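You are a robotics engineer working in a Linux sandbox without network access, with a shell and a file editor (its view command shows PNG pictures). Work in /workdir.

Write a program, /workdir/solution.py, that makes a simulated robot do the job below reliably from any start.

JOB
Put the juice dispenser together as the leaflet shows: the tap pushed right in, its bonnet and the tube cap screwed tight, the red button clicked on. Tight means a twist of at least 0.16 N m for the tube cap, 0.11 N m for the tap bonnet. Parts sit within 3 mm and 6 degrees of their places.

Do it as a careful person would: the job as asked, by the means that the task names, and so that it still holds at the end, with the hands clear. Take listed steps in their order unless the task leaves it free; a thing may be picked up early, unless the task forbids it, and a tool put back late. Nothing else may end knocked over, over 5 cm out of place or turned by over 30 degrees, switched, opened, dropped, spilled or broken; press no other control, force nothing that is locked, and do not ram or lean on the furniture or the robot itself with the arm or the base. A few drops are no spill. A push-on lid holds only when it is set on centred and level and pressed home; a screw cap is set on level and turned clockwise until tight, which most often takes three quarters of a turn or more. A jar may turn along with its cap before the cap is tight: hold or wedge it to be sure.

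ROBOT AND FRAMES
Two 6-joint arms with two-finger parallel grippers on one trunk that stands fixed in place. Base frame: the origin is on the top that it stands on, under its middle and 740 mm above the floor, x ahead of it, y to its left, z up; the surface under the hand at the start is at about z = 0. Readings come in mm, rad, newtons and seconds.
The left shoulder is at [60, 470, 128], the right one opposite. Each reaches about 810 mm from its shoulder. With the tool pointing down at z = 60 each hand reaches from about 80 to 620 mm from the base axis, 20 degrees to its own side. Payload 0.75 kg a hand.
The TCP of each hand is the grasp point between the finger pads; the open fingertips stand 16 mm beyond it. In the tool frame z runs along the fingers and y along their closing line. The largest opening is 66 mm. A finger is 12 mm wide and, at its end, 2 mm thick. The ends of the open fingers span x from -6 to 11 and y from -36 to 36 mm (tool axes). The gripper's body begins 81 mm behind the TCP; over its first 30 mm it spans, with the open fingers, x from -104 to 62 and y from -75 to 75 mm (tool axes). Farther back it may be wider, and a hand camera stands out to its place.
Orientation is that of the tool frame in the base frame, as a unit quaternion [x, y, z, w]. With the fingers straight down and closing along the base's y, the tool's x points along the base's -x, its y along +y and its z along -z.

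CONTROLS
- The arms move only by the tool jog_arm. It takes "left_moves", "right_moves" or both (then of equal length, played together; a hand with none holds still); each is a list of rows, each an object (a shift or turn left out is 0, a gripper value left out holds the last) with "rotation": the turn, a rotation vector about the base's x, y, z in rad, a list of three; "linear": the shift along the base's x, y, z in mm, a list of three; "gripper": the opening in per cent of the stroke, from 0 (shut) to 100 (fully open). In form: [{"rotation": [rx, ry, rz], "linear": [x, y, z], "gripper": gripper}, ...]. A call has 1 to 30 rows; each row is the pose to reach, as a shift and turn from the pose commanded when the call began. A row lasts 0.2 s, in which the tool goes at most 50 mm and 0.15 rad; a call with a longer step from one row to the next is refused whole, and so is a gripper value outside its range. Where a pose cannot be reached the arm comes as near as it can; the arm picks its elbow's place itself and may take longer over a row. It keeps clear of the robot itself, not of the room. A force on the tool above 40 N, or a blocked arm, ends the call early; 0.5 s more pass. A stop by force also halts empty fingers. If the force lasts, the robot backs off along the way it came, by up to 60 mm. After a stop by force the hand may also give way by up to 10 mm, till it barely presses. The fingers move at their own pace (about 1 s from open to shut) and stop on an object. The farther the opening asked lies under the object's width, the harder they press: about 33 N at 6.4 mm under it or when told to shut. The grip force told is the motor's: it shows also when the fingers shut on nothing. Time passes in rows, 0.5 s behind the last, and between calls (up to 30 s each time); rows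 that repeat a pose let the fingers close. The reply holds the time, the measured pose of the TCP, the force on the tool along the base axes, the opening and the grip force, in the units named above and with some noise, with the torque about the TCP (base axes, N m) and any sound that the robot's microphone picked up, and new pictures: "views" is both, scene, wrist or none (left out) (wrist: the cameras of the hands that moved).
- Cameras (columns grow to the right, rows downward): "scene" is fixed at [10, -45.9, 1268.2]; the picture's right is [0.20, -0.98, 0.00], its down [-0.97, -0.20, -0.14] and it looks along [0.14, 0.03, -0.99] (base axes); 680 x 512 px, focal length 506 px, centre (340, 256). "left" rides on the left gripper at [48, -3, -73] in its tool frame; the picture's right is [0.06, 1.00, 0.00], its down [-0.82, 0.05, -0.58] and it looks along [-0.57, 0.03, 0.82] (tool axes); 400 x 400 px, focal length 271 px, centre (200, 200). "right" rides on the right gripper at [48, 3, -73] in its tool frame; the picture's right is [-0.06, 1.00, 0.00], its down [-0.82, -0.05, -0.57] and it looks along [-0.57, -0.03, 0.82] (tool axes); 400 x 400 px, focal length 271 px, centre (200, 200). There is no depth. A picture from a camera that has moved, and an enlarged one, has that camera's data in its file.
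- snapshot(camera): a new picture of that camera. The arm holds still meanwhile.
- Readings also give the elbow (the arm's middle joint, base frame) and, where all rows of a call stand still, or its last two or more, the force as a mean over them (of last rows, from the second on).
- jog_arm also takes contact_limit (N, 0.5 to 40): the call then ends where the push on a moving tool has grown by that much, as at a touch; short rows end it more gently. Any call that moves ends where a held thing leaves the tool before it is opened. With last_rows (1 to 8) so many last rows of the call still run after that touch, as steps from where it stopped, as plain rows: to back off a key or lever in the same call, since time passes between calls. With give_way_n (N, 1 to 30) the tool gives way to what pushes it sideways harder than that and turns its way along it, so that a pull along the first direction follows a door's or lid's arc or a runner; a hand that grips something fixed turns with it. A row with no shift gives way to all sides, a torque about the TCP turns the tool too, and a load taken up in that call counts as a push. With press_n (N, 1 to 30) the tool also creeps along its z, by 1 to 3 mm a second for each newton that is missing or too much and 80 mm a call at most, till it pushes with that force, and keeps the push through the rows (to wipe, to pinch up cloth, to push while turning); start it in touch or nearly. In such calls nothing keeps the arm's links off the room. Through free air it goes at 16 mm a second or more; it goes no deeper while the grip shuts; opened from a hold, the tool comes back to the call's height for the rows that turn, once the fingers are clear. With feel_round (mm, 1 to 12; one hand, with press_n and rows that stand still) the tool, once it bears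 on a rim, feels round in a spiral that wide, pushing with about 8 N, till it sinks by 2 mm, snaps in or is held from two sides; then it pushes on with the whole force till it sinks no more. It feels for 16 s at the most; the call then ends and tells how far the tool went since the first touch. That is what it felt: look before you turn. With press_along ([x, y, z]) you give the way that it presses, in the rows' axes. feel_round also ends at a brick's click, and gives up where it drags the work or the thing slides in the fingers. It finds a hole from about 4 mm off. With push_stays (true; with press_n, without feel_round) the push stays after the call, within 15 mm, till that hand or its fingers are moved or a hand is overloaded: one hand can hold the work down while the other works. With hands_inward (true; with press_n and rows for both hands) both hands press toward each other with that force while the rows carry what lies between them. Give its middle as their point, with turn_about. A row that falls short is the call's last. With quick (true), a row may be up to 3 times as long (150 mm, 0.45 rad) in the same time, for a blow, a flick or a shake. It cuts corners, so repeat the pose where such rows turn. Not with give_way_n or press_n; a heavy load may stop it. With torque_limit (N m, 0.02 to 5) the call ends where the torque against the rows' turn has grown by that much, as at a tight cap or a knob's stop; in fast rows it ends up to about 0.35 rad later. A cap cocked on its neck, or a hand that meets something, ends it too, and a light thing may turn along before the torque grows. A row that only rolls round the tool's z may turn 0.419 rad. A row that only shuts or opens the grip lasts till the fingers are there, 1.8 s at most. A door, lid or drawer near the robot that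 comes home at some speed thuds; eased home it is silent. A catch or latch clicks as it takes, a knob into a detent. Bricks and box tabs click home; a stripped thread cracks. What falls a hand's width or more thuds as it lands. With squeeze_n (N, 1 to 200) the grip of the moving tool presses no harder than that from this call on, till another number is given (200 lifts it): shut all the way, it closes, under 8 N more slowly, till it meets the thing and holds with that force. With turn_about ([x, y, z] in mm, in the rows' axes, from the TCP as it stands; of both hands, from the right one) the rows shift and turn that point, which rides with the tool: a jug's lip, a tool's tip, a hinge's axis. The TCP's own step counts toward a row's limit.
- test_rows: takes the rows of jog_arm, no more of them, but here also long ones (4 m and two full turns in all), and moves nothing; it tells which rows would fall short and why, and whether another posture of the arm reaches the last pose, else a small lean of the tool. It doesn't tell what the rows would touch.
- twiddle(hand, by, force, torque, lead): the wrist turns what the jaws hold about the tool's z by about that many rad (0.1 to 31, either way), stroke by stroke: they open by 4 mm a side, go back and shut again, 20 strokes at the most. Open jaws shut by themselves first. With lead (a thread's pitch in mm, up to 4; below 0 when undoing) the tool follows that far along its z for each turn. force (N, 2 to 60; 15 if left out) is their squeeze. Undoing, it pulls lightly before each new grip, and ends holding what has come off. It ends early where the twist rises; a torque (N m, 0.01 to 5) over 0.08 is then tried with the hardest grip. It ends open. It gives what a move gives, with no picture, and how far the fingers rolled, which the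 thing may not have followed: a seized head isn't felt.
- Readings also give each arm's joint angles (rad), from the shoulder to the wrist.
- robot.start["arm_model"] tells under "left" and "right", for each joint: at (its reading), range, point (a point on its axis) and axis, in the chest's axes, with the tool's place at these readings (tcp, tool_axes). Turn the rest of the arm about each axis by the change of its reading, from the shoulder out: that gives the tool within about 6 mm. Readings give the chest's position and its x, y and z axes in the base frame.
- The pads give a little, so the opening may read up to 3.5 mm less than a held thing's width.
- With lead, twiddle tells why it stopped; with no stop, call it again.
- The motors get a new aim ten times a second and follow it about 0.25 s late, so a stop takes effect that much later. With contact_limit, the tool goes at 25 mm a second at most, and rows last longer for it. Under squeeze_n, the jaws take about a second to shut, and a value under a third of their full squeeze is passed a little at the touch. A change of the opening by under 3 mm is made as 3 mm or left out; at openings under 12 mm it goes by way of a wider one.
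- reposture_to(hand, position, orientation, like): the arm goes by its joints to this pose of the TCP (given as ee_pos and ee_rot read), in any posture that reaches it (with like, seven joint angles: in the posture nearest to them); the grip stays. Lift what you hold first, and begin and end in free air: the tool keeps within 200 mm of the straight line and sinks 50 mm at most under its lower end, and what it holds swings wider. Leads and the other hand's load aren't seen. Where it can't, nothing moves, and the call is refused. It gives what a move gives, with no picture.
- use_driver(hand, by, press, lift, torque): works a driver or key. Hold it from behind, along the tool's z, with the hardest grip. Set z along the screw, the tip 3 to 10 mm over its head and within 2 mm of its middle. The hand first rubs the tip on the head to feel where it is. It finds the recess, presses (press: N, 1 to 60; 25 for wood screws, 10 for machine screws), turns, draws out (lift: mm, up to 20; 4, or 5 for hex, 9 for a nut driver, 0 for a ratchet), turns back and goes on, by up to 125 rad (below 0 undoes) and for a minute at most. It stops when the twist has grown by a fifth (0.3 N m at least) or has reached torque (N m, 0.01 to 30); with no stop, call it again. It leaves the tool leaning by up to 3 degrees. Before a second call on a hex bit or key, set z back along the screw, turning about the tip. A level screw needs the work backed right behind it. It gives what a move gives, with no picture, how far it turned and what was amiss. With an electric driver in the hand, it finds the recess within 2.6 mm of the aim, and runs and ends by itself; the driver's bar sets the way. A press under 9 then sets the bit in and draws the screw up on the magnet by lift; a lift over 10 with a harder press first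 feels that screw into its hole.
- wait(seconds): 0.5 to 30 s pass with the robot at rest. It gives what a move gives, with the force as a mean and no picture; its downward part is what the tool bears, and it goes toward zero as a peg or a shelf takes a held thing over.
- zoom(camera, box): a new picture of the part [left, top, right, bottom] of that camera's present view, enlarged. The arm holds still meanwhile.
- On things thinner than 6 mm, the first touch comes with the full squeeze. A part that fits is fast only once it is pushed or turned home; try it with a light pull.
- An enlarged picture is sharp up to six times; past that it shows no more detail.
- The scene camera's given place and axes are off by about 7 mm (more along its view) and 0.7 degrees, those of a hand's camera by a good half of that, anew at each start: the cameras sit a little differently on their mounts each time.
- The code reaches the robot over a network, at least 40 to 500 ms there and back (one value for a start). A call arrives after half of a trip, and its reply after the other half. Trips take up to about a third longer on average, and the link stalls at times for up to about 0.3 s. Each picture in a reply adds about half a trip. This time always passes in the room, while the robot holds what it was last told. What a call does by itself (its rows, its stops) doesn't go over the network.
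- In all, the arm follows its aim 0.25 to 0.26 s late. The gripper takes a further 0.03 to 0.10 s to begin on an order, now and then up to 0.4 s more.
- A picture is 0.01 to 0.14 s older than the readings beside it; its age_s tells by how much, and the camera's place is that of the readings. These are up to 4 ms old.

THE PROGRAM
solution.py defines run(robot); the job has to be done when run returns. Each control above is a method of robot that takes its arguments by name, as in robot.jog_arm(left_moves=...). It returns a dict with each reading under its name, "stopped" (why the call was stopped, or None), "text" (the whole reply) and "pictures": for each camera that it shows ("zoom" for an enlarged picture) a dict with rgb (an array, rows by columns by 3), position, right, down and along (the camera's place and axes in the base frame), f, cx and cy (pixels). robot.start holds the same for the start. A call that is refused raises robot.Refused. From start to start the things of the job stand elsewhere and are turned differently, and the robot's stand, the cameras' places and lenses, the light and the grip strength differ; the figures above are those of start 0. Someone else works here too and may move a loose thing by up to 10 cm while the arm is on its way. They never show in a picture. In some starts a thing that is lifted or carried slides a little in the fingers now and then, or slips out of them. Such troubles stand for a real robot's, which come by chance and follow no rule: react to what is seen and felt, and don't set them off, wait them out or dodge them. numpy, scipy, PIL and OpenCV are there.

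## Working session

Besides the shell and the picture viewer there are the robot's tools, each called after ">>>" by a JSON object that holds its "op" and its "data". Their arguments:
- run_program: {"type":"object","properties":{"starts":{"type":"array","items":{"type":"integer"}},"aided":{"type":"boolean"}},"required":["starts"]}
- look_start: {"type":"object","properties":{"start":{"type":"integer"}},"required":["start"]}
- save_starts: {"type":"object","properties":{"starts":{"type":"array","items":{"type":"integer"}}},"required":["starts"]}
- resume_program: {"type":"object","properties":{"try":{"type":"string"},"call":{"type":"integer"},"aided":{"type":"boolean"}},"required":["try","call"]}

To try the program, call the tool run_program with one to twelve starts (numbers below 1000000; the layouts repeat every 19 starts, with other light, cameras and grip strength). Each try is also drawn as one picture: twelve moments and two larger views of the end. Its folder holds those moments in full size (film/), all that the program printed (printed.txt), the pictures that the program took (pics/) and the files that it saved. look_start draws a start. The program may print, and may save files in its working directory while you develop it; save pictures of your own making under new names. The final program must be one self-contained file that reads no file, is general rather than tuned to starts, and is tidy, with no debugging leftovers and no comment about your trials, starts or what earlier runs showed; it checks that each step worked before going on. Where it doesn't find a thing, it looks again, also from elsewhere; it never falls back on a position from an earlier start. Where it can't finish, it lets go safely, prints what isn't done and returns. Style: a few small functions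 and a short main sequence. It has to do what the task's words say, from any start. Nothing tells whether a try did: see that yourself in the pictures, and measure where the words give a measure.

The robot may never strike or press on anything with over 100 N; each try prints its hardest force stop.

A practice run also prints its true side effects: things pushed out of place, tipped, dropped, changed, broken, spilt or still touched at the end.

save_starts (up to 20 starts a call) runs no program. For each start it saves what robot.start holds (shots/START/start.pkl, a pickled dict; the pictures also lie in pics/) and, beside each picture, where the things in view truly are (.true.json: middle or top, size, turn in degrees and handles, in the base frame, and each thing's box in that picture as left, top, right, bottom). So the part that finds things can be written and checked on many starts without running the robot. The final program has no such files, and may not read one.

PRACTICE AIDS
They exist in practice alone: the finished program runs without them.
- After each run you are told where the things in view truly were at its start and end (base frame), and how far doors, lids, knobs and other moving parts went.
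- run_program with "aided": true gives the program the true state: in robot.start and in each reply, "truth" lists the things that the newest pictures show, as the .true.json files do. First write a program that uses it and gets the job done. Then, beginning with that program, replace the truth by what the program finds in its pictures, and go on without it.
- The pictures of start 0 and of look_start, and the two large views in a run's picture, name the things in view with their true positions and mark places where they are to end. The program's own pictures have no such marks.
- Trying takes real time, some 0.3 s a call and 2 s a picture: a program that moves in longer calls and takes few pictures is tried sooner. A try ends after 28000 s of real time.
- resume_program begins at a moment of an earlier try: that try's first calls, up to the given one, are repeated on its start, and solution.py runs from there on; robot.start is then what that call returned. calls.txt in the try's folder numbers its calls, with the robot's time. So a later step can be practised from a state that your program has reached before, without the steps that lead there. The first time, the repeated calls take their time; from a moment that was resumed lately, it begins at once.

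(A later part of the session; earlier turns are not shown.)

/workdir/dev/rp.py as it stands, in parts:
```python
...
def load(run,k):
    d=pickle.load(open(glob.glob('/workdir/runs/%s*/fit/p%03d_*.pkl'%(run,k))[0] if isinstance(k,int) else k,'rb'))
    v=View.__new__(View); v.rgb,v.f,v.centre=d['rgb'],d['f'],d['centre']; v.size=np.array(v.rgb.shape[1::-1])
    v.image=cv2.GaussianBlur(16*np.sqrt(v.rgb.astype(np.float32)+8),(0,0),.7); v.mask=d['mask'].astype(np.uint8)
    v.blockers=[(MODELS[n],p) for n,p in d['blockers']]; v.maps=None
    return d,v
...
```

```bash
cd /workdir; cat src/b_parts.py; cat dev/dbg.py; cat dev/sm dev/lg dev/rp.py dev/t26.py
```

```text
# ---------------------------------------------------------------- the parts
# A part's origin is the middle of its foot. The stand's lies under its column and
# the tap's where its two axes cross. The front of stand, tank and tap is their -y.

ALONG_Y = turn(X, -PI / 2)
LEANING = shift(y=-96.5) @ turn(X, -PI / 6)
HEXAGON = [np.array([np.cos(a), 0, np.sin(a)]) for a in np.arange(7) * PI / 3 + PI / 6]
SPIGOT_HEIGHT, TAP_OUT = 20.5, 121.5
MODELS = {
    'stand': [Box((147.5, 235.7, 11.2), shift(y=-44.3), 'top'), Tube(71, 11.2, 112), Tube(71, 112, 147, 67, drawn='top'),
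              ring(66.9, 112.3), rectangle(93, 59.1, 11.2, y=-122.1, dark=True)]
    + [Box((21.2, 16.2, 23), shift(x, y, 112)) for x in (-28.9, 28.9) for y in (-37.4, 37.4)]
    + [Box((10.8, 43, 23), shift(x, 0, 112)) for x in (-54.1, 54.1)],
    'pan': [Box((90, 56, 1), drawn=None), rectangle(90.4, 55.7, 15.5), rectangle(84.9, 51.2, 15.5), rectangle(81.1, 45.9, 2)]
    + [Box((90, 2, 14), shift(y=y), None) for y in (-26.7, 26.7)]
    + [Box((2, 56, 14), shift(x=x), None) for x in (-43.7, 43.7)],
    'grid': [Box((80, 46, 21), drawn='top')] + [rectangle(4.2, 35, 21, x, dark=True) for x in range(-32, 33, 8)],
    'block': [Box((95, 56, 21), drawn='top')],
    'tank': [Tube(65, 0, 120, 62, drawn='top', opaque=False), Tube(65, 0, 3, opaque=False),
             Tube(25.3, 3, 21, 21.1, drawn='top', opaque=False),
             Tube(12.9, -87.3, -63, place=shift(z=SPIGOT_HEIGHT) @ ALONG_Y),
             Line([9.9 * c + (0, -87.4, SPIGOT_HEIGHT) for c in HEXAGON], dark=True)],
    'tap': [Tube(12, -16, 22.5), ring(8.3, 23), Tube(5.8, -32, -16), Tube(9.5, 8, 29, place=ALONG_Y), Tube(12.3, 29, 34, place=ALONG_Y),
            Tube(8, 34, 55, place=ALONG_Y, drawn=None), Line([9.3 * c + (0, 54.5, 0) for c in HEXAGON])]
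    + [Line([9.3 * c + (0, y, 0) for y in (35, 54)]) for c in HEXAGON[:6]],
    'plunger': [Tube(6.1, 0, 24), Tube(3.5, 24, 49.4), ring(2.8, 50.2)],
    'bonnet': [Tube(16.2, 0, 15.3), ring(4.3, 16)],
    'button': [Tube(11, 0, 13), Tube(8, 13, 16, drawn='top')],
    'tube': [Tube(20, 0, 120, 18.3)],
    'cap': [Tube(24.15, 0, 15.8)],
    'lid': [Tube(67, 7.8, 10), Tube(45, 0, 18, drawn=None), Tube(20, 18, 28, drawn=None, opaque=False), Tube(12.7, 32.5, 46.2)],
    'holder': [Box((110, 80, 22), drawn='top'), Tube(6.6, 21, 22.05, place=shift(-30, -21), drawn='top'),
               Box((20, 8, 7), shift(-28, 27, 22), None)],
    'leaflet': [Box((420, 4, 306), LEANING @ shift(y=2), None), Box((420, 130, 100), shift(y=31), None),
                Line(apply(LEANING, np.array([(-210, 0, 200), (-210, 0, 0), (210, 0, 0), (210, 0, 200)])))],
    'pole': [Tube(50, 0, 60), Tube(25, 0, 1300)],
    'clutter': [Box((1600, 1600, 130))],
}
WHOLE_TAP = MODELS['tap'] + [Tube(16.2, 11, 26.3), Tube(11, 32, 45), Tube(8, 45, 48, drawn='top')]
CLARITY = {'tank': 0.45, 'bonnet': 0.75, 'tap': 0.85}


def surface_points(model):
    """Points that outline the solid shapes of a model."""
    return np.vstack([apply(s.place, s.edges(np.array([1e3, 0, 0]), 12)[0]) for s in model if s.solid and s.drawn]
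                     or [model[1].edges(None, 12)[0]])


SURFACE = {name: surface_points(model) for name, model in MODELS.items()}
EXTENT = {name: norm(points[:, :2], axis=1).max() for name, points in SURFACE.items()}


def dots(width, depth, z, y=0.0, count=4):
    u, v = np.meshgrid(np.linspace(-0.5, 0.5, count), np.linspace(-0.5, 0.5, count))
    return np.c_[width * u.ravel(), depth * v.ravel() + y, np.full(u.size, z)]


def turns(count, share=1.0):
    return turn(Z, circle(count) * share)


# What is looked for on the table, large things first: in which poses it is tried, and where it shows which colour.
LOOKS = {
    'stand': (turns(90), {'dark': dots(125, 60, 10, -TAP_OUT), 'pale': dots(70, 40, 112)}),
    'leaflet': (turn(Z, np.radians(np.arange(-120, -59))), {'pale': apply(LEANING @ turn(X, PI / 2), dots(400, 80, 0, 50, 6))}),
    'lid': (turns(1), {'dark': dots(12, 12, 46), 'grey': dots(80, 80, 15, count=2)}),
    'block': (turns(24, 0.5), {'blue': dots(82, 44, 21)}),
    'holder': (turns(60), {'wood': dots(96, 66, 22), 'dark': dots(3, 3, 22, -21, 2) + (-30, 0, 0)}),
    'tank': (turns(48), {'dark': dots(12, 10, 30, -77)}),
    'grid': (turns(24, 0.5), {'dark': dots(70, 36, 21)}),
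    'pan': (turns(24, 0.5), {'grey': dots(66, 32, 3)}),
    'cap': (turns(1), {'blue': dots(26, 26, 16)}),
    'tube': (turns(1), {'dark': dots(20, 20, 120)}),
    'tap': (np.concatenate([turns(36) @ shift(z=12.2) @ turn(Y, roll) for roll in (PI / 2, -PI / 2)]),
            {'dark': np.array([(0, 0, -12), (0, 0, 4), (0, 0, 18), (0, 18, 0), (0, 0, -26)]), 'grey': np.array([(0, 43, 0), (0, 50, 0)])}),
    'button': (turns(1), {'red': dots(10, 10, 16)}),
    'bonnet': (turns(1), {'pale': dots(15, 15, 15, count=2)}),
    'plunger': (np.concatenate([turns(36) @ shift(-25, 0, z) @ turn(Y, PI / 2) for z in (6.1, 28.1)]),
                {'grey': np.outer([5, 12, 19, 35], UP)}),
}


def from_above(z, tilts, x=2.0):
    """Tool poses that close along y on a point at this height, leaning by the given angles."""
    return np.array([shift(z=z) @ turn(Y, PI + tilt) @ shift(-x, 0, -10) for tilt in tilts])


# A part's width in the fingers, the tool poses that grasp it, and the turns that leave it the same.
Handle = namedtuple('Handle', 'width grasps turns')
TILTS, SLANTS = np.radians([0, 8, -8, 16, -16, 24, -24, 32, -32, 40, -40]), np.radians([50, -50, 62, -62])
HANDLES = {
    'pan': Handle(56, np.concatenate([shift(x) @ from_above(14.8, TILTS) for x in (0, 20, -20, 32, -32)]), turns(2)),
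    'grid': Handle(46, np.concatenate([shift(x) @ from_above(21.3, TILTS) for x in (0, 20, -20, 30, -30)]), turns(2)),
    'block': Handle(56, np.concatenate([shift(x) @ from_above(15, TILTS) for x in (0, 5, -5)]), turns(2)),
    'tank': Handle(3, np.concatenate([side @ shift(y=r) @ from_above(102, TILTS) for side in turns(24) for r in (-63.5, 63.5)]),
                   turns(1)),
    'tap': Handle(55, np.array([shift(z=-4.5) @ turn(Z, tilt) @ turn(Y, side) @ turn(Z, roll) @ shift(-2.5, 0, -9)
                                for tilt in TILTS for side in (PI / 2, -PI / 2) for roll in (PI / 2, -PI / 2)]), turns(1)),
    'plunger': Handle(7, np.r_[from_above(43, TILTS), from_above(43, SLANTS) @ shift(z=-2)], turns(36)),
    'bonnet': Handle(32.6, from_above(9, TILTS, 0), turns(36)),
    'button': Handle(22, from_above(9, TILTS), turns(36)),
    'tube': Handle(40, from_above(104, TILTS), turns(36)),
    'cap': Handle(48.6, from_above(9, TILTS, 0), turns(36)),
    'lid': Handle(25.4, from_above(39.5, TILTS), turns(36)),
}
# The tap's spout and shank, and a fallen plunger's foot, serve only to move these parts about on the table.
SPARE_HANDLES = {
    'tap': [Handle(width, np.concatenate([place @ turn(Y, side) @ turn(Z, across) @ half @ from_above(0, TILTS)
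                                          for side in (PI / 2, -PI / 2) for half in turns(2)]), turns(1))
            for width, place, across in ((11.6, shift(z=-25), 0), (18, shift(y=46), PI / 2))],
    'plunger': [Handle(12.2, from_above(12, [PI / 2, -PI / 2]) @ shift(z=-2), turns(36))],
}
import sys,pickle,time,os,traceback; sys.path.insert(0,'/workdir/dev')
import numpy as np, cv2, sol
from sol import *
np.set_printoptions(precision=1,suppress=True,linewidth=220)
NAMES={'dispenser stand':'stand','drip pan':'pan','drip grid':'grid','cooling block':'block','juice tank':'tank','tap body':'tap','valve plunger':'plunger','ice tube':'tube','tank lid':'lid','tap bonnet':'bonnet','tap button':'button','tube cap':'cap','tap holder':'holder','leaflet':'leaflet'}
class S: keep=False; calls=0; n=0; truth={}; log=None; t0=time.time(); cell=None; quiet=0; depth=0; t=0; step=0; last=''
def log(*a):
    if S.log is None: S.log=open('log.txt','a')
    print(*a,file=S.log,flush=True)
def tpose(t):
    n=NAMES[t['name']]; M=shift(*t['centre'])@turn(Z,np.radians(t['yaw']))
    if n=='tap': return M@(turn(Z,-PI/2)@turn(Y,PI/2) if t['tilt']>45 else np.eye(4))@shift(0,-22,4.3)
    M[2,3]=t['foot_top_z'][0] if t['tilt']<1 else t['centre'][2]-t['size'][2]/2
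    return M@shift(y={'stand':44.3,'tank':11.3}.get(n,0))
def note(reply):
    for t in reply.get('truth') or []:
        if t['name'] in NAMES: S.truth[NAMES[t['name']]]=t
def vec(M):
    v=to_vector(M); return np.r_[v[:3],np.degrees(v[3:])]
def overlay(view,model,pose,text='',scale=1.5):
    im=cv2.resize(((view.rgb/255.)**.7*255).astype(np.uint8),None,fx=scale,fy=scale,interpolation=cv2.INTER_CUBIC)
    own,pts,uv,n,_=view.project(model,pose,5)
    for u,v in (uv+.5)*scale-.5: cv2.circle(im,(int(round(u*8)),int(round(v*8))),7,(0,255,0),-1,cv2.LINE_AA,3)
    cv2.putText(im,text,(3,16),0,.55,(255,0,255),1,cv2.LINE_AA); return im
def dump(im,name=''):
    os.makedirs('fit',exist_ok=True); cv2.imwrite('fit/%03d_%s.jpg'%(S.n,name),im[...,::-1],[1,85]); S.n+=1
def wrap(cls,name,after):
    f=getattr(cls,name)
    def g(*a,**k):
        r=f(*a,**k)
        try: after(r,*a,**k)
        except Exception: log('HookError',traceback.format_exc()[-300:])
        return r
    setattr(cls,name,g)
def on_call(r,cell,control,**k):
    S.calls+=1; note(r); S.cell=cell; S.t=r.get('time_s',S.t)
    extra=' / '.join(l for l in r['text'].split('\n') if l.strip() and not l.startswith(('left_','right_','chest','time_s','truth','pictures')) and 'joints allow a turn' not in l and not l.startswith('stops so far'))
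    if control in('snapshot','zoom'): log('   . #%d'%S.calls,control,k['camera']); return
    arms=[a for a in cell.arms if a.name+'_moves' in k or k.get('hand')==a.name] or cell.arms
    for a in arms:
        rows=k.get(a.name+'_moves',[])
        log('   . #%d t%.0f'%(S.calls,S.t),control[:4],a.name[0],len(rows),'g%.0f'%(rows[0]['gripper']*.66) if rows and 'gripper' in rows[0] else '',a.pose[:3,3],'F',a.force.round(),'M',a.moment.tolist(),'gap',a.gap,'lead %.0f'%apart(a.command,a.reading)[0],{x:y for x,y in k.items() if 'moves' not in x} or '')
    if r.get('stopped') or extra: log('  !! #%d'%S.calls,'STOP:',r.get('stopped'),'|',extra[:400])
def report(kind,ok,cell,view,thing,fit,guess):
    W=cell.survey.camera(view.stance)[0]@fit.pose; e=''
    if thing.name in S.truth:
        Tp=tpose(S.truth[thing.name]); e='vs truth %s'%(vec(inv(Tp)@W) if not thing.round else np.r_[W[:3,3]-Tp[:3,3],np.degrees(W[:2,2]),S.truth[thing.name]['tilt']])
    log('  fit %d %s %s %s %s score %.2f n %d sur %.1f moved'%(S.n,kind,'ok' if ok else 'FAIL','lr'[view.stance.side<0],thing.name,fit.score,fit.count,getattr(fit,'surprise',-1)),vec(inv(guess)@fit.pose),e)
    if S.keep:
        os.makedirs('fit',exist_ok=True); pickle.dump(dict(name=thing.name,rgb=view.rgb,f=view.f,centre=view.centre,mask=view.mask.astype(bool),blockers=[(next((n for n in MODELS if MODELS[n] is m),'tap'),p) for m,p in view.blockers],guess=guess,cov=S.fits[0][2],pose=fit.pose,camera=cell.survey.camera(view.stance)[0],truth=S.truth.get(thing.name),held=kind=='held'),open('fit/p%03d_%s.pkl'%(S.n,thing.name),'wb'))
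    dump(overlay(view,thing.model,fit.pose,'%d %s %s %.2f'%(S.n,kind,thing.name,fit.score),1.5),thing.name)
def trace(mod,name):
    f=getattr(mod,name)
    def g(*a,**k):
        log('%s> %s'%('-'*S.depth,name),*[x.name for x in a if hasattr(x,'name')],'#%d t%.0f real %.0f'%(S.calls,S.t,time.time()-S.t0)); S.depth+=1
        try: r=f(*a,**k)
        except Trouble as e:
            if S.last is not e: log('XXXX',name,'raised:',e,[fr.name for fr in traceback.extract_tb(e.__traceback__) if fr.name!='g'][:8]); S.last=e
            raise
        finally: S.depth-=1
        if isinstance(r,(bool,np.bool_)): log('%s< %s'%('-'*S.depth,name),r)
        return r
    setattr(mod,name,g)
def truth(cell,*names):
    for n in names:
        if n in S.truth:
            t=S.truth[n]; par=SEATS[n].parent if n in SEATS else None
            log('  TRUTH',n,t['centre'],'yaw',t['yaw'],'tilt',t['tilt'],t['foot_top_z'],'in seat',vec(inv(tpose(S.truth[par])@SEATS[n].place)@tpose(t)) if par in S.truth else '')
def checkpoint(cell,name):
    robot,cell.robot=cell.robot,None
    for a in cell.arms: a.lens.maps=None; a.lens.blockers=[]
    pickle.dump((cell,S.calls,S.truth),open(name+'.pkl','wb')); cell.robot=robot
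    log('CHECKPOINT',name,'call',S.calls)
def restore(robot,path):
    cell,S.calls,S.truth=pickle.load(open('/workdir/runs/'+path+'.pkl','rb')); cell.robot=robot; S.cell=cell
    for t in cell.things.values():
        new=Thing(t.name); new.__dict__.update({k:v for k,v in t.__dict__.items() if k not in('model','handle')}); t.__dict__.update(new.__dict__)
    return cell
def install():
    wrap(Cell,'call',on_call); S.fits=[]
    wrap(Cell,'match',lambda fit,cell,view,thing,guess,cov: S.fits.append((fit,guess,cov)))
    sight,held=Cell.sight,Cell.sight_held
    wrap(Arm,'follow',lambda r,a,path,*x,**k: log('   . follow err',(chain(a.side,np.array(path[-1]))[-1]-a.pose)[:3,3],'bias',a.bias))
    st=Arm.settle
    def settle(a,goal,*x):
        n=S.calls; st(a,goal,*x); log('   . settle',S.calls-n,a.error(goal)*(1,1,1,57.3,57.3,57.3))
    Arm.settle=settle
    def s1(cell,view,thing,*a,**k):
        S.fits=[]; ok=sight(cell,view,thing,*a,**k)
        if S.fits: report('rest',ok,cell,view,thing,*S.fits[-1][:2])
        return ok
    def s2(cell,view,arm,*a,**k):
        S.fits=[]; ok=held(cell,view,arm,*a,**k)
        if S.fits: report('held',ok,cell,view,arm.held,max(zip(S.fits,sol.SLIDES),key=lambda f:f[0][0].score-f[1][2]*CLARITY.get(arm.held.name,1))[0][0],S.fits[0][1]); log('        ',[round(f[0].score,2) for f in S.fits])
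        return ok
    Cell.sight,Cell.sight_held=s1,s2
    def on_line(r,cell,arm,*a):
        t=arm.held; par=SEATS[t.name].parent
        if t.name in WATCHED and t.name in S.truth:
            tip=shift(y=55*(t.name=='tap')); log('  line_up',t.name,vec(inv(cell.things[par].pose@SEATS[t.name].place@tip)@t.pose@tip),'true',vec(inv(tpose(S.truth[par])@SEATS[t.name].place@tip)@tpose(S.truth[t.name])@tip))
    wrap(sol,'line_up',on_line)
    def on_search(r,cell,views,things):
        for t in things:
            if t.pose is None: log('  search',t.name,'MISSING'); continue
            e=t.pose[:3,3]-tpose(S.truth[t.name])[:3,3] if t.name in S.truth else ''
            log('  search',t.name,t.pose[:3,3],'yaw %.0f'%np.degrees(heading(t.pose)),'err',e)
    wrap(sol,'search',on_search)
    wrap(sol,'is_seated',lambda r,cell,arm,thing,h: (log('  misfit',np.array(sol.misfit(cell,thing,h))*(1,1,57.3,57.3)),truth(cell,thing.name)))
    for n in S.TRACE.split():
        if hasattr(sol,n): trace(sol,n)
S.TRACE='look_around station_views search find calibrate pick release put_down move move_aside fetch enter insert is_seated lay_by brace withdraw drag straddle regrip leave tighten wedge recover fit push_home let_go right_tube'
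def drive(robot,resume=None,stop=99,patience=2):
    rec=sol.recover; S.troubles=0
    def recover(cell):
        S.troubles+=1
        if S.troubles>patience: raise Trouble('x')
        rec(cell)
    sol.recover=recover
    install(); note(robot.start); first=0
    if resume:
        cell=restore(robot,resume); first=int(resume.split('ck')[-1]); sol.Cell=lambda r: cell
        if first>=0: sol.look_around=lambda c: None
    def stepper(k,text,action):
        def act(cell,thing):
            if S.step<=k and S.depth==0: checkpoint(cell,'ck%d'%k); S.step=k+1
            log('=== STEP',k,text,'#%d t%.0f real %.0f'%(S.calls,S.t,time.time()-S.t0))
            return action(cell,thing)
        return act
    sol.STEPS=[(t,stepper(k,t,a),n) for k,(t,a,n) in enumerate(sol.STEPS)][first:stop]
    try: sol.run(robot)
    except Exception: log(traceback.format_exc()); print('CRASH',traceback.format_exc()[-300:]); return
    if S.cell: checkpoint(S.cell,'ck%d'%min(stop,first+len(sol.STEPS)))
    log('END #%d t%.0f real %.0f'%(S.calls,S.t,time.time()-S.t0))
def peek(cell,tag,*names):
    note(cell.robot.snapshot(camera='scene')); S.calls+=1; log('  PEEK',tag); truth(cell,*names)
def drop_once(name,aside=(3,4)):
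    ch=sol.check_hold; done=[]
    def check_hold(cell,view,arm):
        if arm.held.name==name and not done:
            done.append(1); h=arm.held; arm.glide(shift(*aside,-10)@arm.pose); arm.set_gap(arm.gap+10); arm.glide(shift(z=20)@arm.pose); arm.set_gap(0); view=cell.hand_view(arm); log('DROPPED'); truth(cell,name)
        return ch(cell,view,arm)
    sol.check_hold=check_hold
def more_wedges(n):
    w=sol.wedge
    def wedge(cell,arm,cap,tool):
        for k in range(n):
            r=w(cell,arm,cap,tool); cell.hand_view(arm); log('WEDGE',r,arm.pose[:3,3]); truth(cell,'tube','cap')
            if not r: break
        return r
    sol.wedge=wedge
#!/bin/bash
# sm RUNPREFIX : one-screen summary
for d in /workdir/runs/$1*; do echo "## $(basename $d) $(grep ^END $d/log.txt)"
awk '/=== STEP/{s=$3} /XXXX/{sub(/\[.*/,"");print "  s" s, $0} /< enter False/{print "  s" s " enter False"} /STOP: [^N]/{print "  s" s, substr($0,1,110)} /Error/{print} /heard/&&!/snap/{sub(/.*heard/,"");print "  s" s " heard" substr($0,1,40)}' $d/log.txt | uniq -c | cut -c6-150 | head -${2:-12}; done
#!/bin/bash
# lg RUN from to [all]
f=$(ls -d /workdir/runs/*$1* | tail -1)/log.txt
awk -v a="$2" -v b="$3" '$0~a{p=1} p&&$0~b&&n>0{exit} p{n++;print}' $f | { if [ -n "$4" ]; then cat; else grep -v "^   \. " | grep -v "withdraw"; fi; } | sed 's/  */ /g; s/\[ /[/g; s/ real [0-9]*//' | cut -c1-200
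import sys,pickle,glob,numpy as np,cv2
from sol import *
import sol
from dbg import vec,tpose
def load(run,k):
    d=pickle.load(open(glob.glob('/workdir/runs/%s*/fit/p%03d_*.pkl'%(run,k))[0] if isinstance(k,int) else k,'rb'))
    v=View.__new__(View); v.rgb,v.f,v.centre=d['rgb'],d['f'],d['centre']; v.size=np.array(v.rgb.shape[1::-1])
    v.image=cv2.GaussianBlur(16*np.sqrt(v.rgb.astype(np.float32)+8),(0,0),.7); v.mask=d['mask'].astype(np.uint8)
    v.blockers=[(MODELS[n],p) for n,p in d['blockers']]; v.maps=None
    return d,v
if __name__=='__main__':
    d,v=load(sys.argv[1],int(sys.argv[2])); g,c,m=d['guess'],d['cov'],MODELS[d['name']]
    sp=g[:3,:3]@c[:3,:3]@g[:3,:3].T; r=int(3*np.sqrt(sp[0,0]+sp[1,1])*v.f/max(g[2,3],50)); print('radius',r,np.sqrt(np.diag(c)).round(3))
    for j in [None]+likely_shifts(v,m,g,min(r,90)):
        f=Fit(v,m,g,c,r if j is None else r/3+3,j); print(j,'%.2f %.1f'%(f.score,f.surprise),vec(inv(g)@f.pose))
    for rr in 3,5,7:
        f=Fit(v,m,g,c,rr); print('reach',rr,'%.2f %.1f'%(f.score,f.surprise),vec(inv(g)@f.pose))
from rp import *
import time
np.set_printoptions(precision=1,suppress=True,linewidth=200)
n=0;t=time.time()
for f in sorted(glob.glob('/workdir/runs/%s*/fit/p*.pkl'%sys.argv[1])):
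    name=f.split('_')[-1][:-4]
    if name not in('stand','tank','pan','grid','block','tap'): continue
    d,v=load('',f)
    if d['held'] or d['cov'][5,5]<.03**2: continue
    a=best_fit(v,MODELS[name],d['guess'],d['cov'],0); b=best_fit(v,MODELS[name],d['guess'],d['cov'],EXTENT[name]); n+=1
    if np.dot(apart(a.pose,b.pose),(1,57))>1.5 and d['truth']:
        T=tpose(d['truth']); e=lambda f:min((vec(inv(T@s)@d['camera']@f.pose) for s in turns(2)),key=lambda v:abs(v[5]))
        print(f[14:-4],'%.2f'%a.score,e(a),'-> %.2f'%b.score,e(b))
print(n,time.time()-t)
```

```bash
cd /workdir/dev; grep -n "search" ../runs/080_start102/log.txt | head -20; ./lg 080_start102 "STEP 1" "STEP 2" | head -60; ls ../runs/080_start102 ../runs/080_start102/pics | head -60
```

```text
47:-> search #28 t46 real 41
48:  search stand [241.6 -16.1   0. ] yaw 88 err [0.8 4.6 0. ]
49:-> search #28 t46 real 77
50:  search leaflet [ 580.5 -319.3    0. ] yaw -92 err [5.5 0.7 0. ]
113:-> search #60 t174 real 189
114:  search lid [ 369.7 -318.7   -0. ] yaw 0 err [ 1.7  4.3 -0. ]
115:  search block [ 79.2 169.6  -0.2] yaw 8 err [ 0.2  3.6 -0.2]
116:  search holder [ 230.2 -311.3   -0. ] yaw -93 err [ 3.2  2.7 -0. ]
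117:  search tank [371.4 340.7  -0.2] yaw -54 err [-0.7  5.1 -0.2]
118:  search grid MISSING
119:  search pan [301.2 161.7  -0.3] yaw 127 err [-0.8  4.7 -0.3]
120:  search cap [ 361.1 -171.8   -0.1] yaw 0 err [ 2.1  4.2 -0.1]
121:  search tube [485.3 -36.    0. ] yaw -0 err [2.3 5.  0. ]
122:  search tap [  37.9 -173.    12.2] yaw 164 err [2.6 1.7 0.2]
123:  search button [ 247.6 -474.5   -0. ] yaw -0 err [ 3.6  3.5 -0. ]
124:  search bonnet [ 168.5 -174.1    0.1] yaw 0 err [1.5 2.9 0.1]
135:-> search #67 t224 real 256
136:  search grid [148.5 327.7  -0.2] yaw 83 err [ -4.5 -28.3  -0.2]
500:--> search #262 t634 real 642
501:  search grid [154.  255.7  -0.2] yaw 156 err [-1.   3.7 -0.2]
=== STEP 1 fit the drip grid #210 t487
> fit grid #210 t487
-> fetch grid #210 t487
--> pick left grid #210 t487
 fit 39 rest ok l grid score 0.58 n 378 sur 4.0 moved [24.3 0.1 -0.1 0. -0.1 0.1] vs truth [4.5 -1. -0.2 -0.2 -0.1 -179.8]
 fit 40 rest ok l grid score 0.73 n 434 sur 1.6 moved [8.1 -0.2 -0.2 0. -0.3 0.1] vs truth [-3.6 -0.9 -0.4 -0.7 -0.1 -179.7]
 fit 41 held FAIL l grid score 0.24 n 503 sur 2.8 moved [-1. 0. -1.9 -0.2 6.6 0.3] vs truth [-9.3 -1.5 7.6 8.8 1.1 -178.7]
 [0.1, 0.24, 0.22, 0.26, 0.28, 0.27]
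XXXX pick raised: the grid is not properly in the hand ['pick', 'check_hold']
> recover #219 t504
 fit 42 held ok l grid score 0.20 n 493 sur 4.1 moved [3.2 1.8 1.5 -0.3 -0.9 0.9] vs truth [-13.4 -3.3 10.1 -2.9 1.2 -178.3]
 [0.11, 0.2, 0.22, 0.25, 0.25, 0.25]
-> lay_by left #225 t518
--> put_down left #225 t518
 fit 43 held FAIL l grid score 0.20 n 503 sur 0.9 moved [-0.6 -0.1 -0.8 0. 2.5 -0.1] vs truth [-10.5 0.8 9. 3.6 -0.2 -178.3]
 [0.17, 0.2, 0.22, 0.25, 0.23, 0.28]
XXXX put_down raised: the grid is not properly in the hand ['put_down', 'check_hold']
> recover #227 t524
 fit 44 held FAIL l grid score 0.17 n 496 sur 0.0 moved [0. 0. 0. -0. -0. 0.] vs truth [-10.1 0.4 10.2 -0.4 -0.2 -178.2]
 [0.17, 0.2, 0.23, 0.2, 0.26, 0.27]
 fit 45 rest ok l stand score 0.76 n 507 sur 0.9 moved [0.3 0.1 -0.2 0.2 0.2 -0.1] vs truth [3.8 -1.1 0.5 0.5 0.4 0.2]
 fit 46 rest ok l stand score 0.69 n 529 sur 1.8 moved [-1.2 0.2 1.4 -0.4 0.1 0.1] vs truth [3. -1. 1.6 0.1 0.3 0.3]
 fit 47 rest FAIL l grid score 0.39 n 517 sur 6.7 moved [-19.4 -5. -9.9 5. 9.1 -6.5] vs truth [2.6 9.9 24.7 14.3 -6.9 -177. ]
 fit 48 rest FAIL l grid score 0.16 n 567 sur 4.4 moved [-3.2 13.3 -6.3 2.2 1.2 -9.3] vs truth [-10.7 -10.6 28.4 -1.7 3.5 179.5]
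 fit 49 rest ok l grid score 0.43 n 538 sur 4.9 moved [11.1 3.8 -9.8 -1.4 -6.4 -7.7] vs truth [-26.1 -3.4 25.1 -10.5 1.2 -178.6]
-> find grid #251 t599
--> search #262 t634
 search grid [154. 255.7 -0.2] yaw 156 err [-1. 3.7 -0.2]
=== STEP 1 fit the drip grid #262 t634
> fit grid #262 t634
-> fetch grid #262 t634
--> pick left grid #262 t634
 fit 50 rest ok l grid score 0.81 n 380 sur 0.4 moved [-0.5 -0.4 -0.2 -0. 0.1 -0.2] vs truth [-1.9 3.4 -0.3 -0.1 0. 179.9]
 fit 51 rest ok l grid score 0.79 n 456 sur 0.4 moved [-0.1 0.1 -0.3 -0. -0. -0.1] vs truth [-1.8 3.3 -0.6 -0.1 -0. 179.9]
 fit 52 held ok l grid score 0.73 n 510 sur 1.7 moved [0.8 1.1 -0. 0.1 -0.1 0. ] vs truth [-2.4 3.9 -0.4 -1.1 0.5 -179.3]
 [0.23, 0.73, 0.7, 0.44, 0.33, 0.28]
-> insert left #272 t652
 fit 53 held ok l grid score 0.73 n 507 sur 0.7 moved [0.1 0.5 -0.1 0. -0. -0.1] vs truth [4.2 -2.1 -1.7 0.6 2. 179.8]
 [0.64, 0.73, 0.7, 0.45, 0.29, 0.24]
 fit 54 rest ok l stand score 0.87 n 99 sur 1.0 moved [-0.2 -0.5 0. 0. -0.2 0.2] vs truth [3.5 -1.4 0.8 0.3 0.1 0.5]
 fit 55 held ok l grid score 0.72 n 501 sur 0.7 moved [-0.1 -0.4 -0.2 -0.2 -0.1 -0. ] vs truth [4.1 -0.6 -1.1 -0.4 -0.9 -179.6]
 [0.65, 0.72, 0.7, 0.43, 0.31, 0.25]
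 fit 56 rest ok l stand score 0.87 n 98 sur 0.7 moved [-0.1 -0. 0.1 0. -0.2 0.1] vs truth [3.5 -1.3 0.8 0.3 0. 0.5]
--> enter left #279 t669
--< enter True
-> release left #290 t683
-> is_seated left grid #293 t688
 fit 57 rest ok l stand score 0.78 n 384 sur 1.6 moved [0.1 -0.1 0.1 0.4 -0.1 -0.1] vs truth [3.6 -1.4 0.9 0.7 0.1 0.3]
 fit 58 rest ok l grid score 0.74 n 512 sur 2.3 moved [-2.5 0.5 -0.8 -1.9 2.6 0.3] vs truth [6.7 -1.3 1.4 3.3 0.7 -179.8]
 fit 59 rest ok l stand score 0.73 n 349 sur 1.9 moved [1.7 0.8 -0. -0. -0.1 -0.2] vs truth [5. -0.6 0.9 0.4 0.1 0.2]
 fit 60 rest ok l grid score 0.52 n 596 sur 3.5 moved [0.5 0.4 -1. 0.8 -1.3 -0.4] vs truth [6. -1.6 0.5 -1.1 0.7 179.8]
 fit 61 rest ok l stand score 0.75 n 288 sur 1.1 moved [0.4 -0.4 0.2 -0.1 0.1 -0.2] vs truth [4.2 -1.4 1. 0.3 0.3 0.2]
 fit 62 rest ok l grid score 0.58 n 560 sur 2.3 moved [0.9 -0.1 -0.7 -0.2 -0.8 0. ] vs truth [5. -1.4 0.1 0.1 -0.3 -180. ]
 misfit [1.6 1. 0.9 0.9]
 TRUTH grid [315.0, 56.0, 21.0] yaw 90.0 tilt 0 [10.0, 31.0] in seat [1. 1. 0. 0. 0. 180.]
-< is_seated True
CHECKPOINT ck2 call 303
../runs/080_start102:
calls.txt
ck0.pkl
ck1.pkl
ck10.pkl
ck11.pkl
ck12.pkl
ck15.pkl
ck2.pkl
ck3.pkl
ck4.pkl
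ck5.pkl
ck6.pkl
ck7.pkl
ck8.pkl
ck9.pkl
film
film.png
fit
log.txt
pics
printed.txt
solution.py

../runs/080_start102/pics:
000_left.json
000_left.png
000_right.json
000_right.png
000_scene.json
000_scene.png
005_left.json
005_left.png
008_left.json
008_left.png
010_left.json
010_left.png
013_left.json
013_left.png
015_left.json
015_left.png
018_left.json
018_left.png
022_right.json
022_right.png
024_right.json
024_right.png
027_right.json
027_right.png
029_right.json
029_right.png
032_right.json
032_right.png
034_right.json
034_right.png
039_left.json
039_left.png
042_left.json
042_left.png
045_left.json
```

```bash
cd /workdir/dev; cat fits.py; cat ../src/a_geometry.py | sed -n 1,259p
```

```text
import sys,glob,cv2,numpy as np
run,idx=sys.argv[1],eval(sys.argv[2]); cols=int(sys.argv[3]) if len(sys.argv)>3 else 3; size=int(sys.argv[4]) if len(sys.argv)>4 else 500
run=sorted(glob.glob('/workdir/runs/*'+run+'*'))[-1]
ims=[]
for i in idx:
    f=glob.glob(run+'/fit/%03d_*'%i)
    if not f: continue
    im=cv2.imread(f[0]); h,w=im.shape[:2]; im=im[:,(w-h)//2:(w+h)//2] if w>h and len(sys.argv)<6 else im
    im=cv2.resize(im,(size*im.shape[1]//im.shape[0],size),interpolation=cv2.INTER_AREA); cv2.putText(im,f[0].split('/')[-1][:-4],(3,size-6),0,.5,(0,255,255),1,cv2.LINE_AA); ims.append(im)
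w=max(i.shape[1] for i in ims); ims=[np.pad(i,((0,0),(0,w-i.shape[1]),(0,0))) for i in ims]; cols=min(cols,len(ims))
while len(ims)%cols: ims.append(ims[0]*0)
cv2.imwrite('/workdir/pics/a.png',np.vstack([np.hstack(ims[i:i+cols]) for i in range(0,len(ims),cols)]))
"""Assemble the juice dispenser in the order of its leaflet.

Lengths are in mm and angles in rad. Poses are 4x4 matrices in the base frame.
Things are located by fitting edge models to pictures; the same fits calibrate
the arms and the cameras while the job goes on.
"""
from collections import namedtuple
from contextlib import suppress

import cv2
import numpy as np
from scipy.sparse.csgraph import dijkstra
from scipy.spatial.transform import Rotation

PI = np.pi
X, Y, Z = range(3)
UP = np.array([0, 0, 1.0])


class Trouble(Exception):
    """A step did not work."""


# ---------------------------------------------------------------- poses

def shift(x=0.0, y=0.0, z=0.0):
    pose = np.eye(4)
    pose[:3, 3] = x, y, z
    return pose


def turn(axis, angle):
    """Rotation about a coordinate axis; an array of angles gives an array of poses."""
    i, j = (axis + 1) % 3, (axis + 2) % 3
    pose = np.tile(np.eye(4), np.shape(angle) + (1, 1))
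    pose[..., i, i] = pose[..., j, j] = np.cos(angle)
    pose[..., j, i] = np.sin(angle)
    pose[..., i, j] = -np.sin(angle)
    return pose


inv = np.linalg.inv
norm = np.linalg.norm


def apply(pose, points):
    return points @ np.swapaxes(pose[..., :3, :3], -1, -2) + (pose[..., None, :3, 3] if pose.ndim > 2 else pose[:3, 3])


def to_vector(pose):
    """Shift and rotation vector of a pose."""
    return np.r_[pose[:3, 3], Rotation.from_matrix(pose[:3, :3]).as_rotvec()]


def to_pose(vector):
    pose = shift(*vector[:3])
    pose[:3, :3] = Rotation.from_rotvec(vector[3:]).as_matrix()
    return pose


def nudged(pose, motion):
    """The pose shifted along the base's axes and turned about them at its own origin."""
    return shift(*pose[:3, 3]) @ to_pose(motion) @ shift(*-pose[:3, 3]) @ pose


def adjoint(pose):
    """Carries a small motion from the frame of the pose to its parent frame."""
    rotation = pose[:3, :3]
    return np.block([[rotation, np.cross(pose[:3, 3], rotation.T).T], [np.zeros((3, 3)), rotation]])


def apart(a, b):
    """Distance and angle between two poses."""
    offset = to_vector(inv(a) @ b)
    return norm(offset[:3]), norm(offset[3:])


def between(a, b, length, angle):
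    """Poses on the straight way from a to b, ending with b, no farther apart than given."""
    motion = to_vector(inv(a) @ b)
    count = int(max(norm(motion[:3]) / length, norm(motion[3:]) / angle)) + 1
    return [a @ to_pose(motion * (k + 1) / count) for k in range(count)]


def heading(pose):
    return np.arctan2(pose[1, 0], pose[0, 0])


def circle(count):
    return np.arange(count) * 2 * PI / count


# ---------------------------------------------------------------- arm kinematics

SHOULDER = {1: np.array([60, 470, 128.0]), -1: np.array([60, -470, 128.0])}
UPPER_ARM, FOREARM, HAND = (59.55, 0, 300), 300, 199.7
AXES = (Z, Y, Y, Z, Y, Z)
LOWEST = np.array([-2.9, -1.7, 0.45, -2.9, 0.2, -2.95])
HIGHEST = np.array([2.9, 1.17, 2.9, 2.9, 2.1, 2.95])


def chain(side, q):
    """Frames of the six joints and of the tool; side is 1 for the left arm, -1 for the right."""
    links = (0, 0, 0), UPPER_ARM, (0, 0, FOREARM), (0, 0, 0), (0, 0, 0), (0, 0, HAND)
    pose, frames = shift(*SHOULDER[side]), []
    for j, axis in enumerate(AXES):
        frames.append(pose @ turn(axis, q[..., j] * (-side if axis == Z else 1)))
        pose = frames[-1] @ shift(*links[j])
    return frames + [pose]


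def joints_for(side, pose):
    """Inverse kinematics, not a number where the pose is out of reach."""
    wrist = pose[..., :3, 3] - HAND * pose[..., :3, 2] - SHOULDER[side]
    x, y, z = np.moveaxis(wrist, -1, 0)
    upper, bend = norm(UPPER_ARM), np.arctan2(UPPER_ARM[0], UPPER_ARM[2])
    with np.errstate(invalid='ignore'):
        elbow = np.arccos((x * x + y * y + z * z - upper ** 2 - FOREARM ** 2) / (2 * upper * FOREARM))
    waist = np.arctan2(y, x)
    lean = np.arctan2(np.hypot(x, y), z) - np.arctan2(FOREARM * np.sin(elbow), upper + FOREARM * np.cos(elbow))
    rest = turn(Y, -lean - elbow) @ turn(Z, -waist) @ pose
    return np.stack([-side * waist, lean - bend, elbow + bend,
                     -side * np.arctan2(rest[..., 1, 2], rest[..., 0, 2]),
                     np.arccos(np.clip(rest[..., 2, 2], -1, 1)),
                     -side * np.arctan2(rest[..., 2, 1], -rest[..., 2, 0])], -1)


def slack(q):
    """How far the joints stay from their limits; negative where they cannot be used."""
    return np.nan_to_num(np.minimum(q - LOWEST, HIGHEST - q), nan=-1.0).min(-1)


# ---------------------------------------------------------------- shapes

class Box:
    """A solid block standing on its centre point; drawn tells which of its edges show."""

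    def __init__(self, size, place=np.eye(4), drawn='all'):
        self.half = np.array(size, float) / 2
        self.place, self.drawn, self.solid, self.opaque = place @ shift(z=self.half[Z]), drawn, True, True

    def edges(self, eye, step):
        points, ways = [], []
        for axis in range(3):
            count = max(1, round(2 * self.half[axis] / step))
            for u, v in (-1, -1), (-1, 1), (1, -1), (1, 1):
                edge = np.zeros((count, 3))
                edge[:, axis] = ((np.arange(count) + 0.5) / count * 2 - 1) * 0.95
                edge[:, (axis + 1) % 3], edge[:, (axis + 2) % 3] = u, v
                if self.drawn == 'all' or edge[0, Z] > -1:
                    points.append(edge * self.half)
                    ways.append(np.tile(np.eye(3)[axis], (count, 1)))
        return np.vstack(points), np.vstack(ways)

    def hides(self, eye, rays, grow):
        with np.errstate(all='ignore'):
            a, b = (-self.half - grow - eye) / rays, (self.half + grow - eye) / rays
        return np.maximum(np.minimum(a, b).max(1), 0) < np.minimum(np.maximum(a, b).min(1), 1)

    def distance(self, points):
        beyond = np.abs(points) - self.half
        return norm(np.maximum(beyond, 0), axis=-1) + np.minimum(beyond.max(-1), 0)


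class Tube:
    """A cylinder along z from bottom to top, hollow if it has a bore."""

    def __init__(self, radius, bottom, top, bore=0, place=np.eye(4), drawn='all', opaque=True):
        self.radius, self.bottom, self.top, self.bore = radius, bottom, top, bore
        self.place, self.drawn, self.solid, self.opaque = place, drawn, True, opaque

    def edges(self, eye, step):
        points, ways = [], []
        for radius in filter(None, (self.radius, self.bore)):
            a = circle(max(12, int(2 * PI * radius / step)))
            for z in {'all': (self.bottom, self.top), 'top': (self.top,), 'sides': ()}[self.drawn]:
                points.append(np.c_[radius * np.cos(a), radius * np.sin(a), 0 * a + z])
                ways.append(np.c_[-np.sin(a), np.cos(a), 0 * a])
        count = max(1, int((self.top - self.bottom) / step))
        z = self.bottom + (np.arange(count) + 0.5) / count * (self.top - self.bottom)
        for sign in -1, 1:
            a = np.arctan2(eye[Y], eye[X]) + sign * np.arccos(self.radius / max(norm(eye[:2]), self.radius))
            points.append(np.c_[0 * z + self.radius * np.cos(a), 0 * z + self.radius * np.sin(a), z])
            ways.append(np.tile([0, 0, 1.0], (count, 1)))
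            if norm(eye[:2]) < self.radius + 2:
                points[-1], ways[-1] = points[-1][:0], ways[-1][:0]
        return np.vstack(points), np.vstack(ways)

    def hides(self, eye, rays, grow):
        def within(radius):
            a, b = (rays[:, :2] ** 2).sum(1) + 1e-12, rays[:, :2] @ eye[:2]
            root = np.sqrt(np.maximum(b * b - a * (eye[:2] @ eye[:2] - radius ** 2), 0))
            return (-b - root) / a, (-b + root) / a
        with np.errstate(all='ignore'):
            u, v = (self.bottom - grow - eye[Z]) / rays[:, Z], (self.top + grow - eye[Z]) / rays[:, Z]
        enter, leave = within(self.radius + grow)
        enter = np.maximum(np.maximum(enter, np.minimum(u, v)), 0)
        leave = np.minimum(np.minimum(leave, np.maximum(u, v)), 1)
        first, last = within(max(self.bore - grow, 0))
        return (enter < leave) & ((enter < first) | (leave > last))

    def distance(self, points):
        r, z = norm(points[..., :2], axis=-1), points[..., Z]
        sideways = np.maximum(r - self.radius, self.bore - r) if self.bore else r - self.radius
        along = np.maximum(z - self.top, self.bottom - z)
        return np.hypot(np.maximum(sideways, 0), np.maximum(along, 0)) + np.minimum(np.maximum(sideways, along), 0)


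class Line:
    """Visible edges through the given corners, without a body; dark says that their left side is the darker."""

    def __init__(self, corners, dark=False):
        self.corners, self.dark = np.array(corners, float), dark
        self.place, self.drawn, self.solid, self.opaque = np.eye(4), 'all', False, False

    def edges(self, eye, step):
        points, ways = [], []
        for a, b in zip(self.corners, self.corners[1:]):
            count = max(1, round(norm(b - a) / step))
            points.append(a + (np.arange(count)[:, None] + 0.5) / count * (b - a))
            ways.append(np.tile((b - a) / norm(b - a), (count, 1)))
        return np.vstack(points), np.vstack(ways)


def rectangle(width, depth, z, x=0.0, y=0.0, dark=False):
    return Line([(x + u * width / 2, y + v * depth / 2, z) for u, v in ((-1, -1), (1, -1), (1, 1), (-1, 1), (-1, -1))], dark)


def ring(radius, z, dark=False):
    return Line([(radius * np.cos(a), radius * np.sin(a), z) for a in np.linspace(0, 2 * PI, 13 + int(2 * radius))], dark)


def hidden(model, eye, points, grow=-0.15):
    """Which points the model hides from the eye, all in the model's frame."""
    result = np.zeros(len(points), bool)
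    for shape in model:
        if shape.opaque:
            into = inv(shape.place)
            origin = apply(into, eye)
            result |= shape.hides(origin, apply(into, points) - origin, grow)
    return result


def outline(model, eye, step):
    """Points on the edges that the eye sees, the directions of these edges, and which have a dark side."""
    points, ways, dark = [], [], []
    for shape in model:
        if shape.drawn:
            p, w = shape.edges(apply(inv(shape.place), eye), step)
            points.append(apply(shape.place, p))
            ways.append(w @ shape.place[:3, :3].T)
            dark += [getattr(shape, 'dark', False)] * len(p)
    points, ways = np.vstack(points), np.vstack(ways)
    seen = ~hidden(model, eye, points)
    return points[seen], ways[seen], np.array(dark)[seen]


def distance(model, pose, points):
    return np.min([s.distance(apply(inv(pose @ s.place), points)) for s in model if s.solid], axis=0)
```

```bash
cd /workdir/dev; sed -n 113,137p ../runs/080_start102/log.txt | grep -n "snap"; python3 - <<'E'
import cv2,glob,numpy as np
fs=sorted(glob.glob('/workdir/runs/080_start102/pics/0[0-6]*_left.png'))+sorted(glob.glob('/workdir/runs/080_start102/pics/06*_right.png'))
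fs=[f for f in fs if int(f.split('/')[-1][:3])<=67]
print([f.split('/')[-1] for f in fs])
ims=[cv2.resize(cv2.imread(f),(300,300)) for f in fs]
for im,f in zip(ims,fs): cv2.putText(im,f.split('/')[-1],(3,15),0,.5,(0,255,255),1)
while len(ims)%5: ims.append(ims[0]*0)
cv2.imwrite('/workdir/pics/a.png',np.vstack([np.hstack(ims[i:i+5]) for i in range(0,len(ims),5)]))
E
```

```text
15:   . #62 snapshot right
19:   . #65 snapshot right
['000_left.png', '005_left.png', '008_left.png', '010_left.png', '013_left.png', '015_left.png', '018_left.png', '039_left.png', '042_left.png', '045_left.png', '047_left.png', '053_left.png', '056_left.png', '062_right.png', '065_right.png', '067_right.png']
```

View /workdir/pics/a.png

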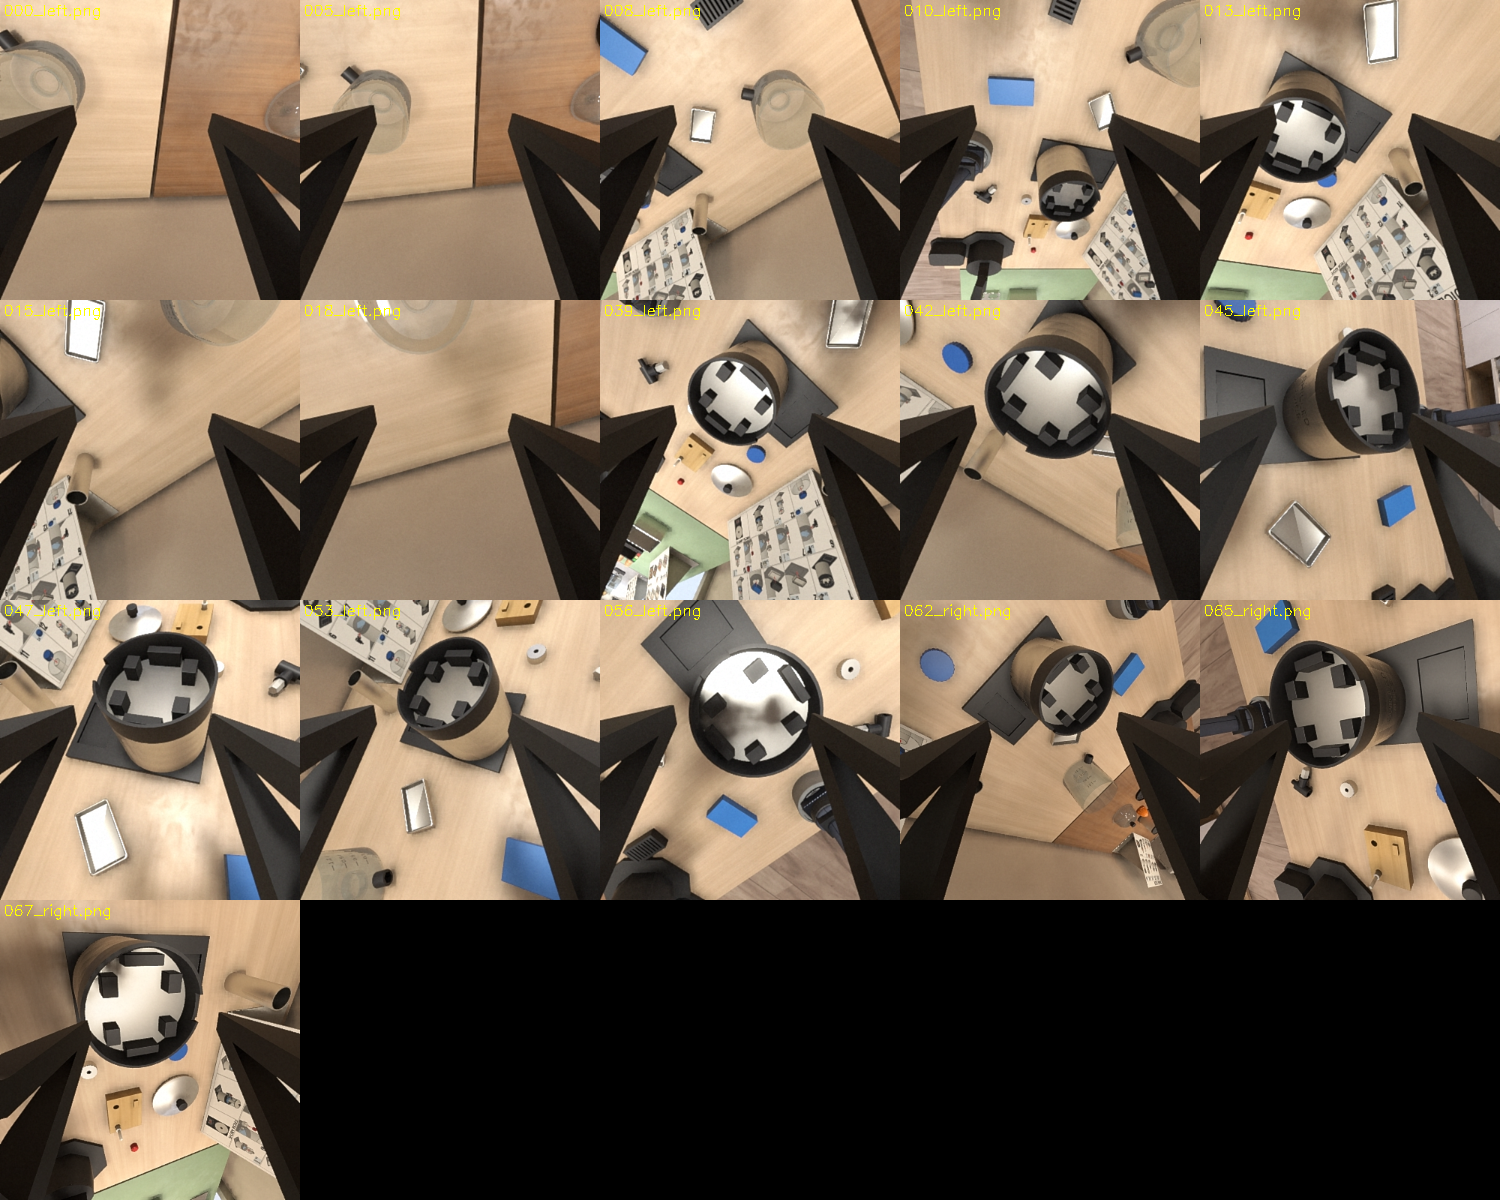

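```bash
cd /workdir/dev; python3 fits.py 080_start102 "[39,40,41,42,43,52]" 3 500; python3 - <<'E'
from rp import *
for k in (40,41,42,43,44,52):
    d,v=load('080_start102',k); print(k,{x:d['truth'][x] for x in ('centre','yaw','tilt','foot_top_z')})
E
./lg 080_start102 "fit 40" "fit 42" all
```

```text
40 {'centre': [153.0, 356.0, 11.0], 'yaw': -97.0, 'tilt': 0, 'foot_top_z': [0.0, 21.0]}
41 {'centre': [153.0, 353.0, 39.0], 'yaw': -97.0, 'tilt': 26, 'foot_top_z': [12.0, 67.0]}
42 {'centre': [153.0, 353.0, 40.0], 'yaw': -97.0, 'tilt': 26, 'foot_top_z': [12.0, 68.0]}
43 {'centre': [152.0, 256.0, 35.0], 'yaw': -17.0, 'tilt': 28, 'foot_top_z': [6.0, 63.0]}
44 {'centre': [151.0, 257.0, 35.0], 'yaw': -17.0, 'tilt': 28, 'foot_top_z': [7.0, 64.0]}
52 {'centre': [153.0, 254.0, 49.0], 'yaw': -25.0, 'tilt': 1, 'foot_top_z': [38.0, 60.0]}
 fit 40 rest ok l grid score 0.73 n 434 sur 1.6 moved [8.1 -0.2 -0.2 0. -0.3 0.1] vs truth [-3.6 -0.9 -0.4 -0.7 -0.1 -179.7]
 . #215 t499 jog_ l 4 [150. 332. 33.3] F [0. -2. 3.] M [0.12, 0.06, 0.03] gap 65.9 lead 27 
 . follow err [-0.7 -0.3 -1.2] bias [-1.5 0.8 1.2]
 . #216 t500 jog_ l 1 [150. 331.4 27.5] F [-0. -1. 2.] M [0.12, 0.1, 0.02] gap 65.9 lead 7 
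 . settle 1 [-0.7 0.3 -0.4 -0.3 -0. 0.4]
 . #217 t502 jog_ l 1 g0 [150.3 331.9 27.4] F [-0. -0. 5.] M [0.0, 0.03, -0.04] gap 44.6 lead 2 
 . #218 t504 jog_ l 5 [150.2 334.9 65.6] F [2. 0. -10.] M [-0.38, -0.21, -0.13] gap 44.6 lead 36 
 . follow err [0.1 -3. 1.8] bias [-1.4 -0.8 2.1]
 . #219 snapshot left
 fit 41 held FAIL l grid score 0.24 n 503 sur 2.8 moved [-1. 0. -1.9 -0.2 6.6 0.3] vs truth [-9.3 -1.5 7.6 8.8 1.1 -178.7]
 [0.1, 0.24, 0.22, 0.26, 0.28, 0.27]
XXXX pick raised: the grid is not properly in the hand ['pick', 'check_hold']
> recover #219 t504
 . #220 t507 jog_ l 1 [150.2 334.9 65.7] F [1. -0. -3.] M [-0.21, -0.06, -0.02] gap 44.6 lead 9 
 . #221 snapshot left
```

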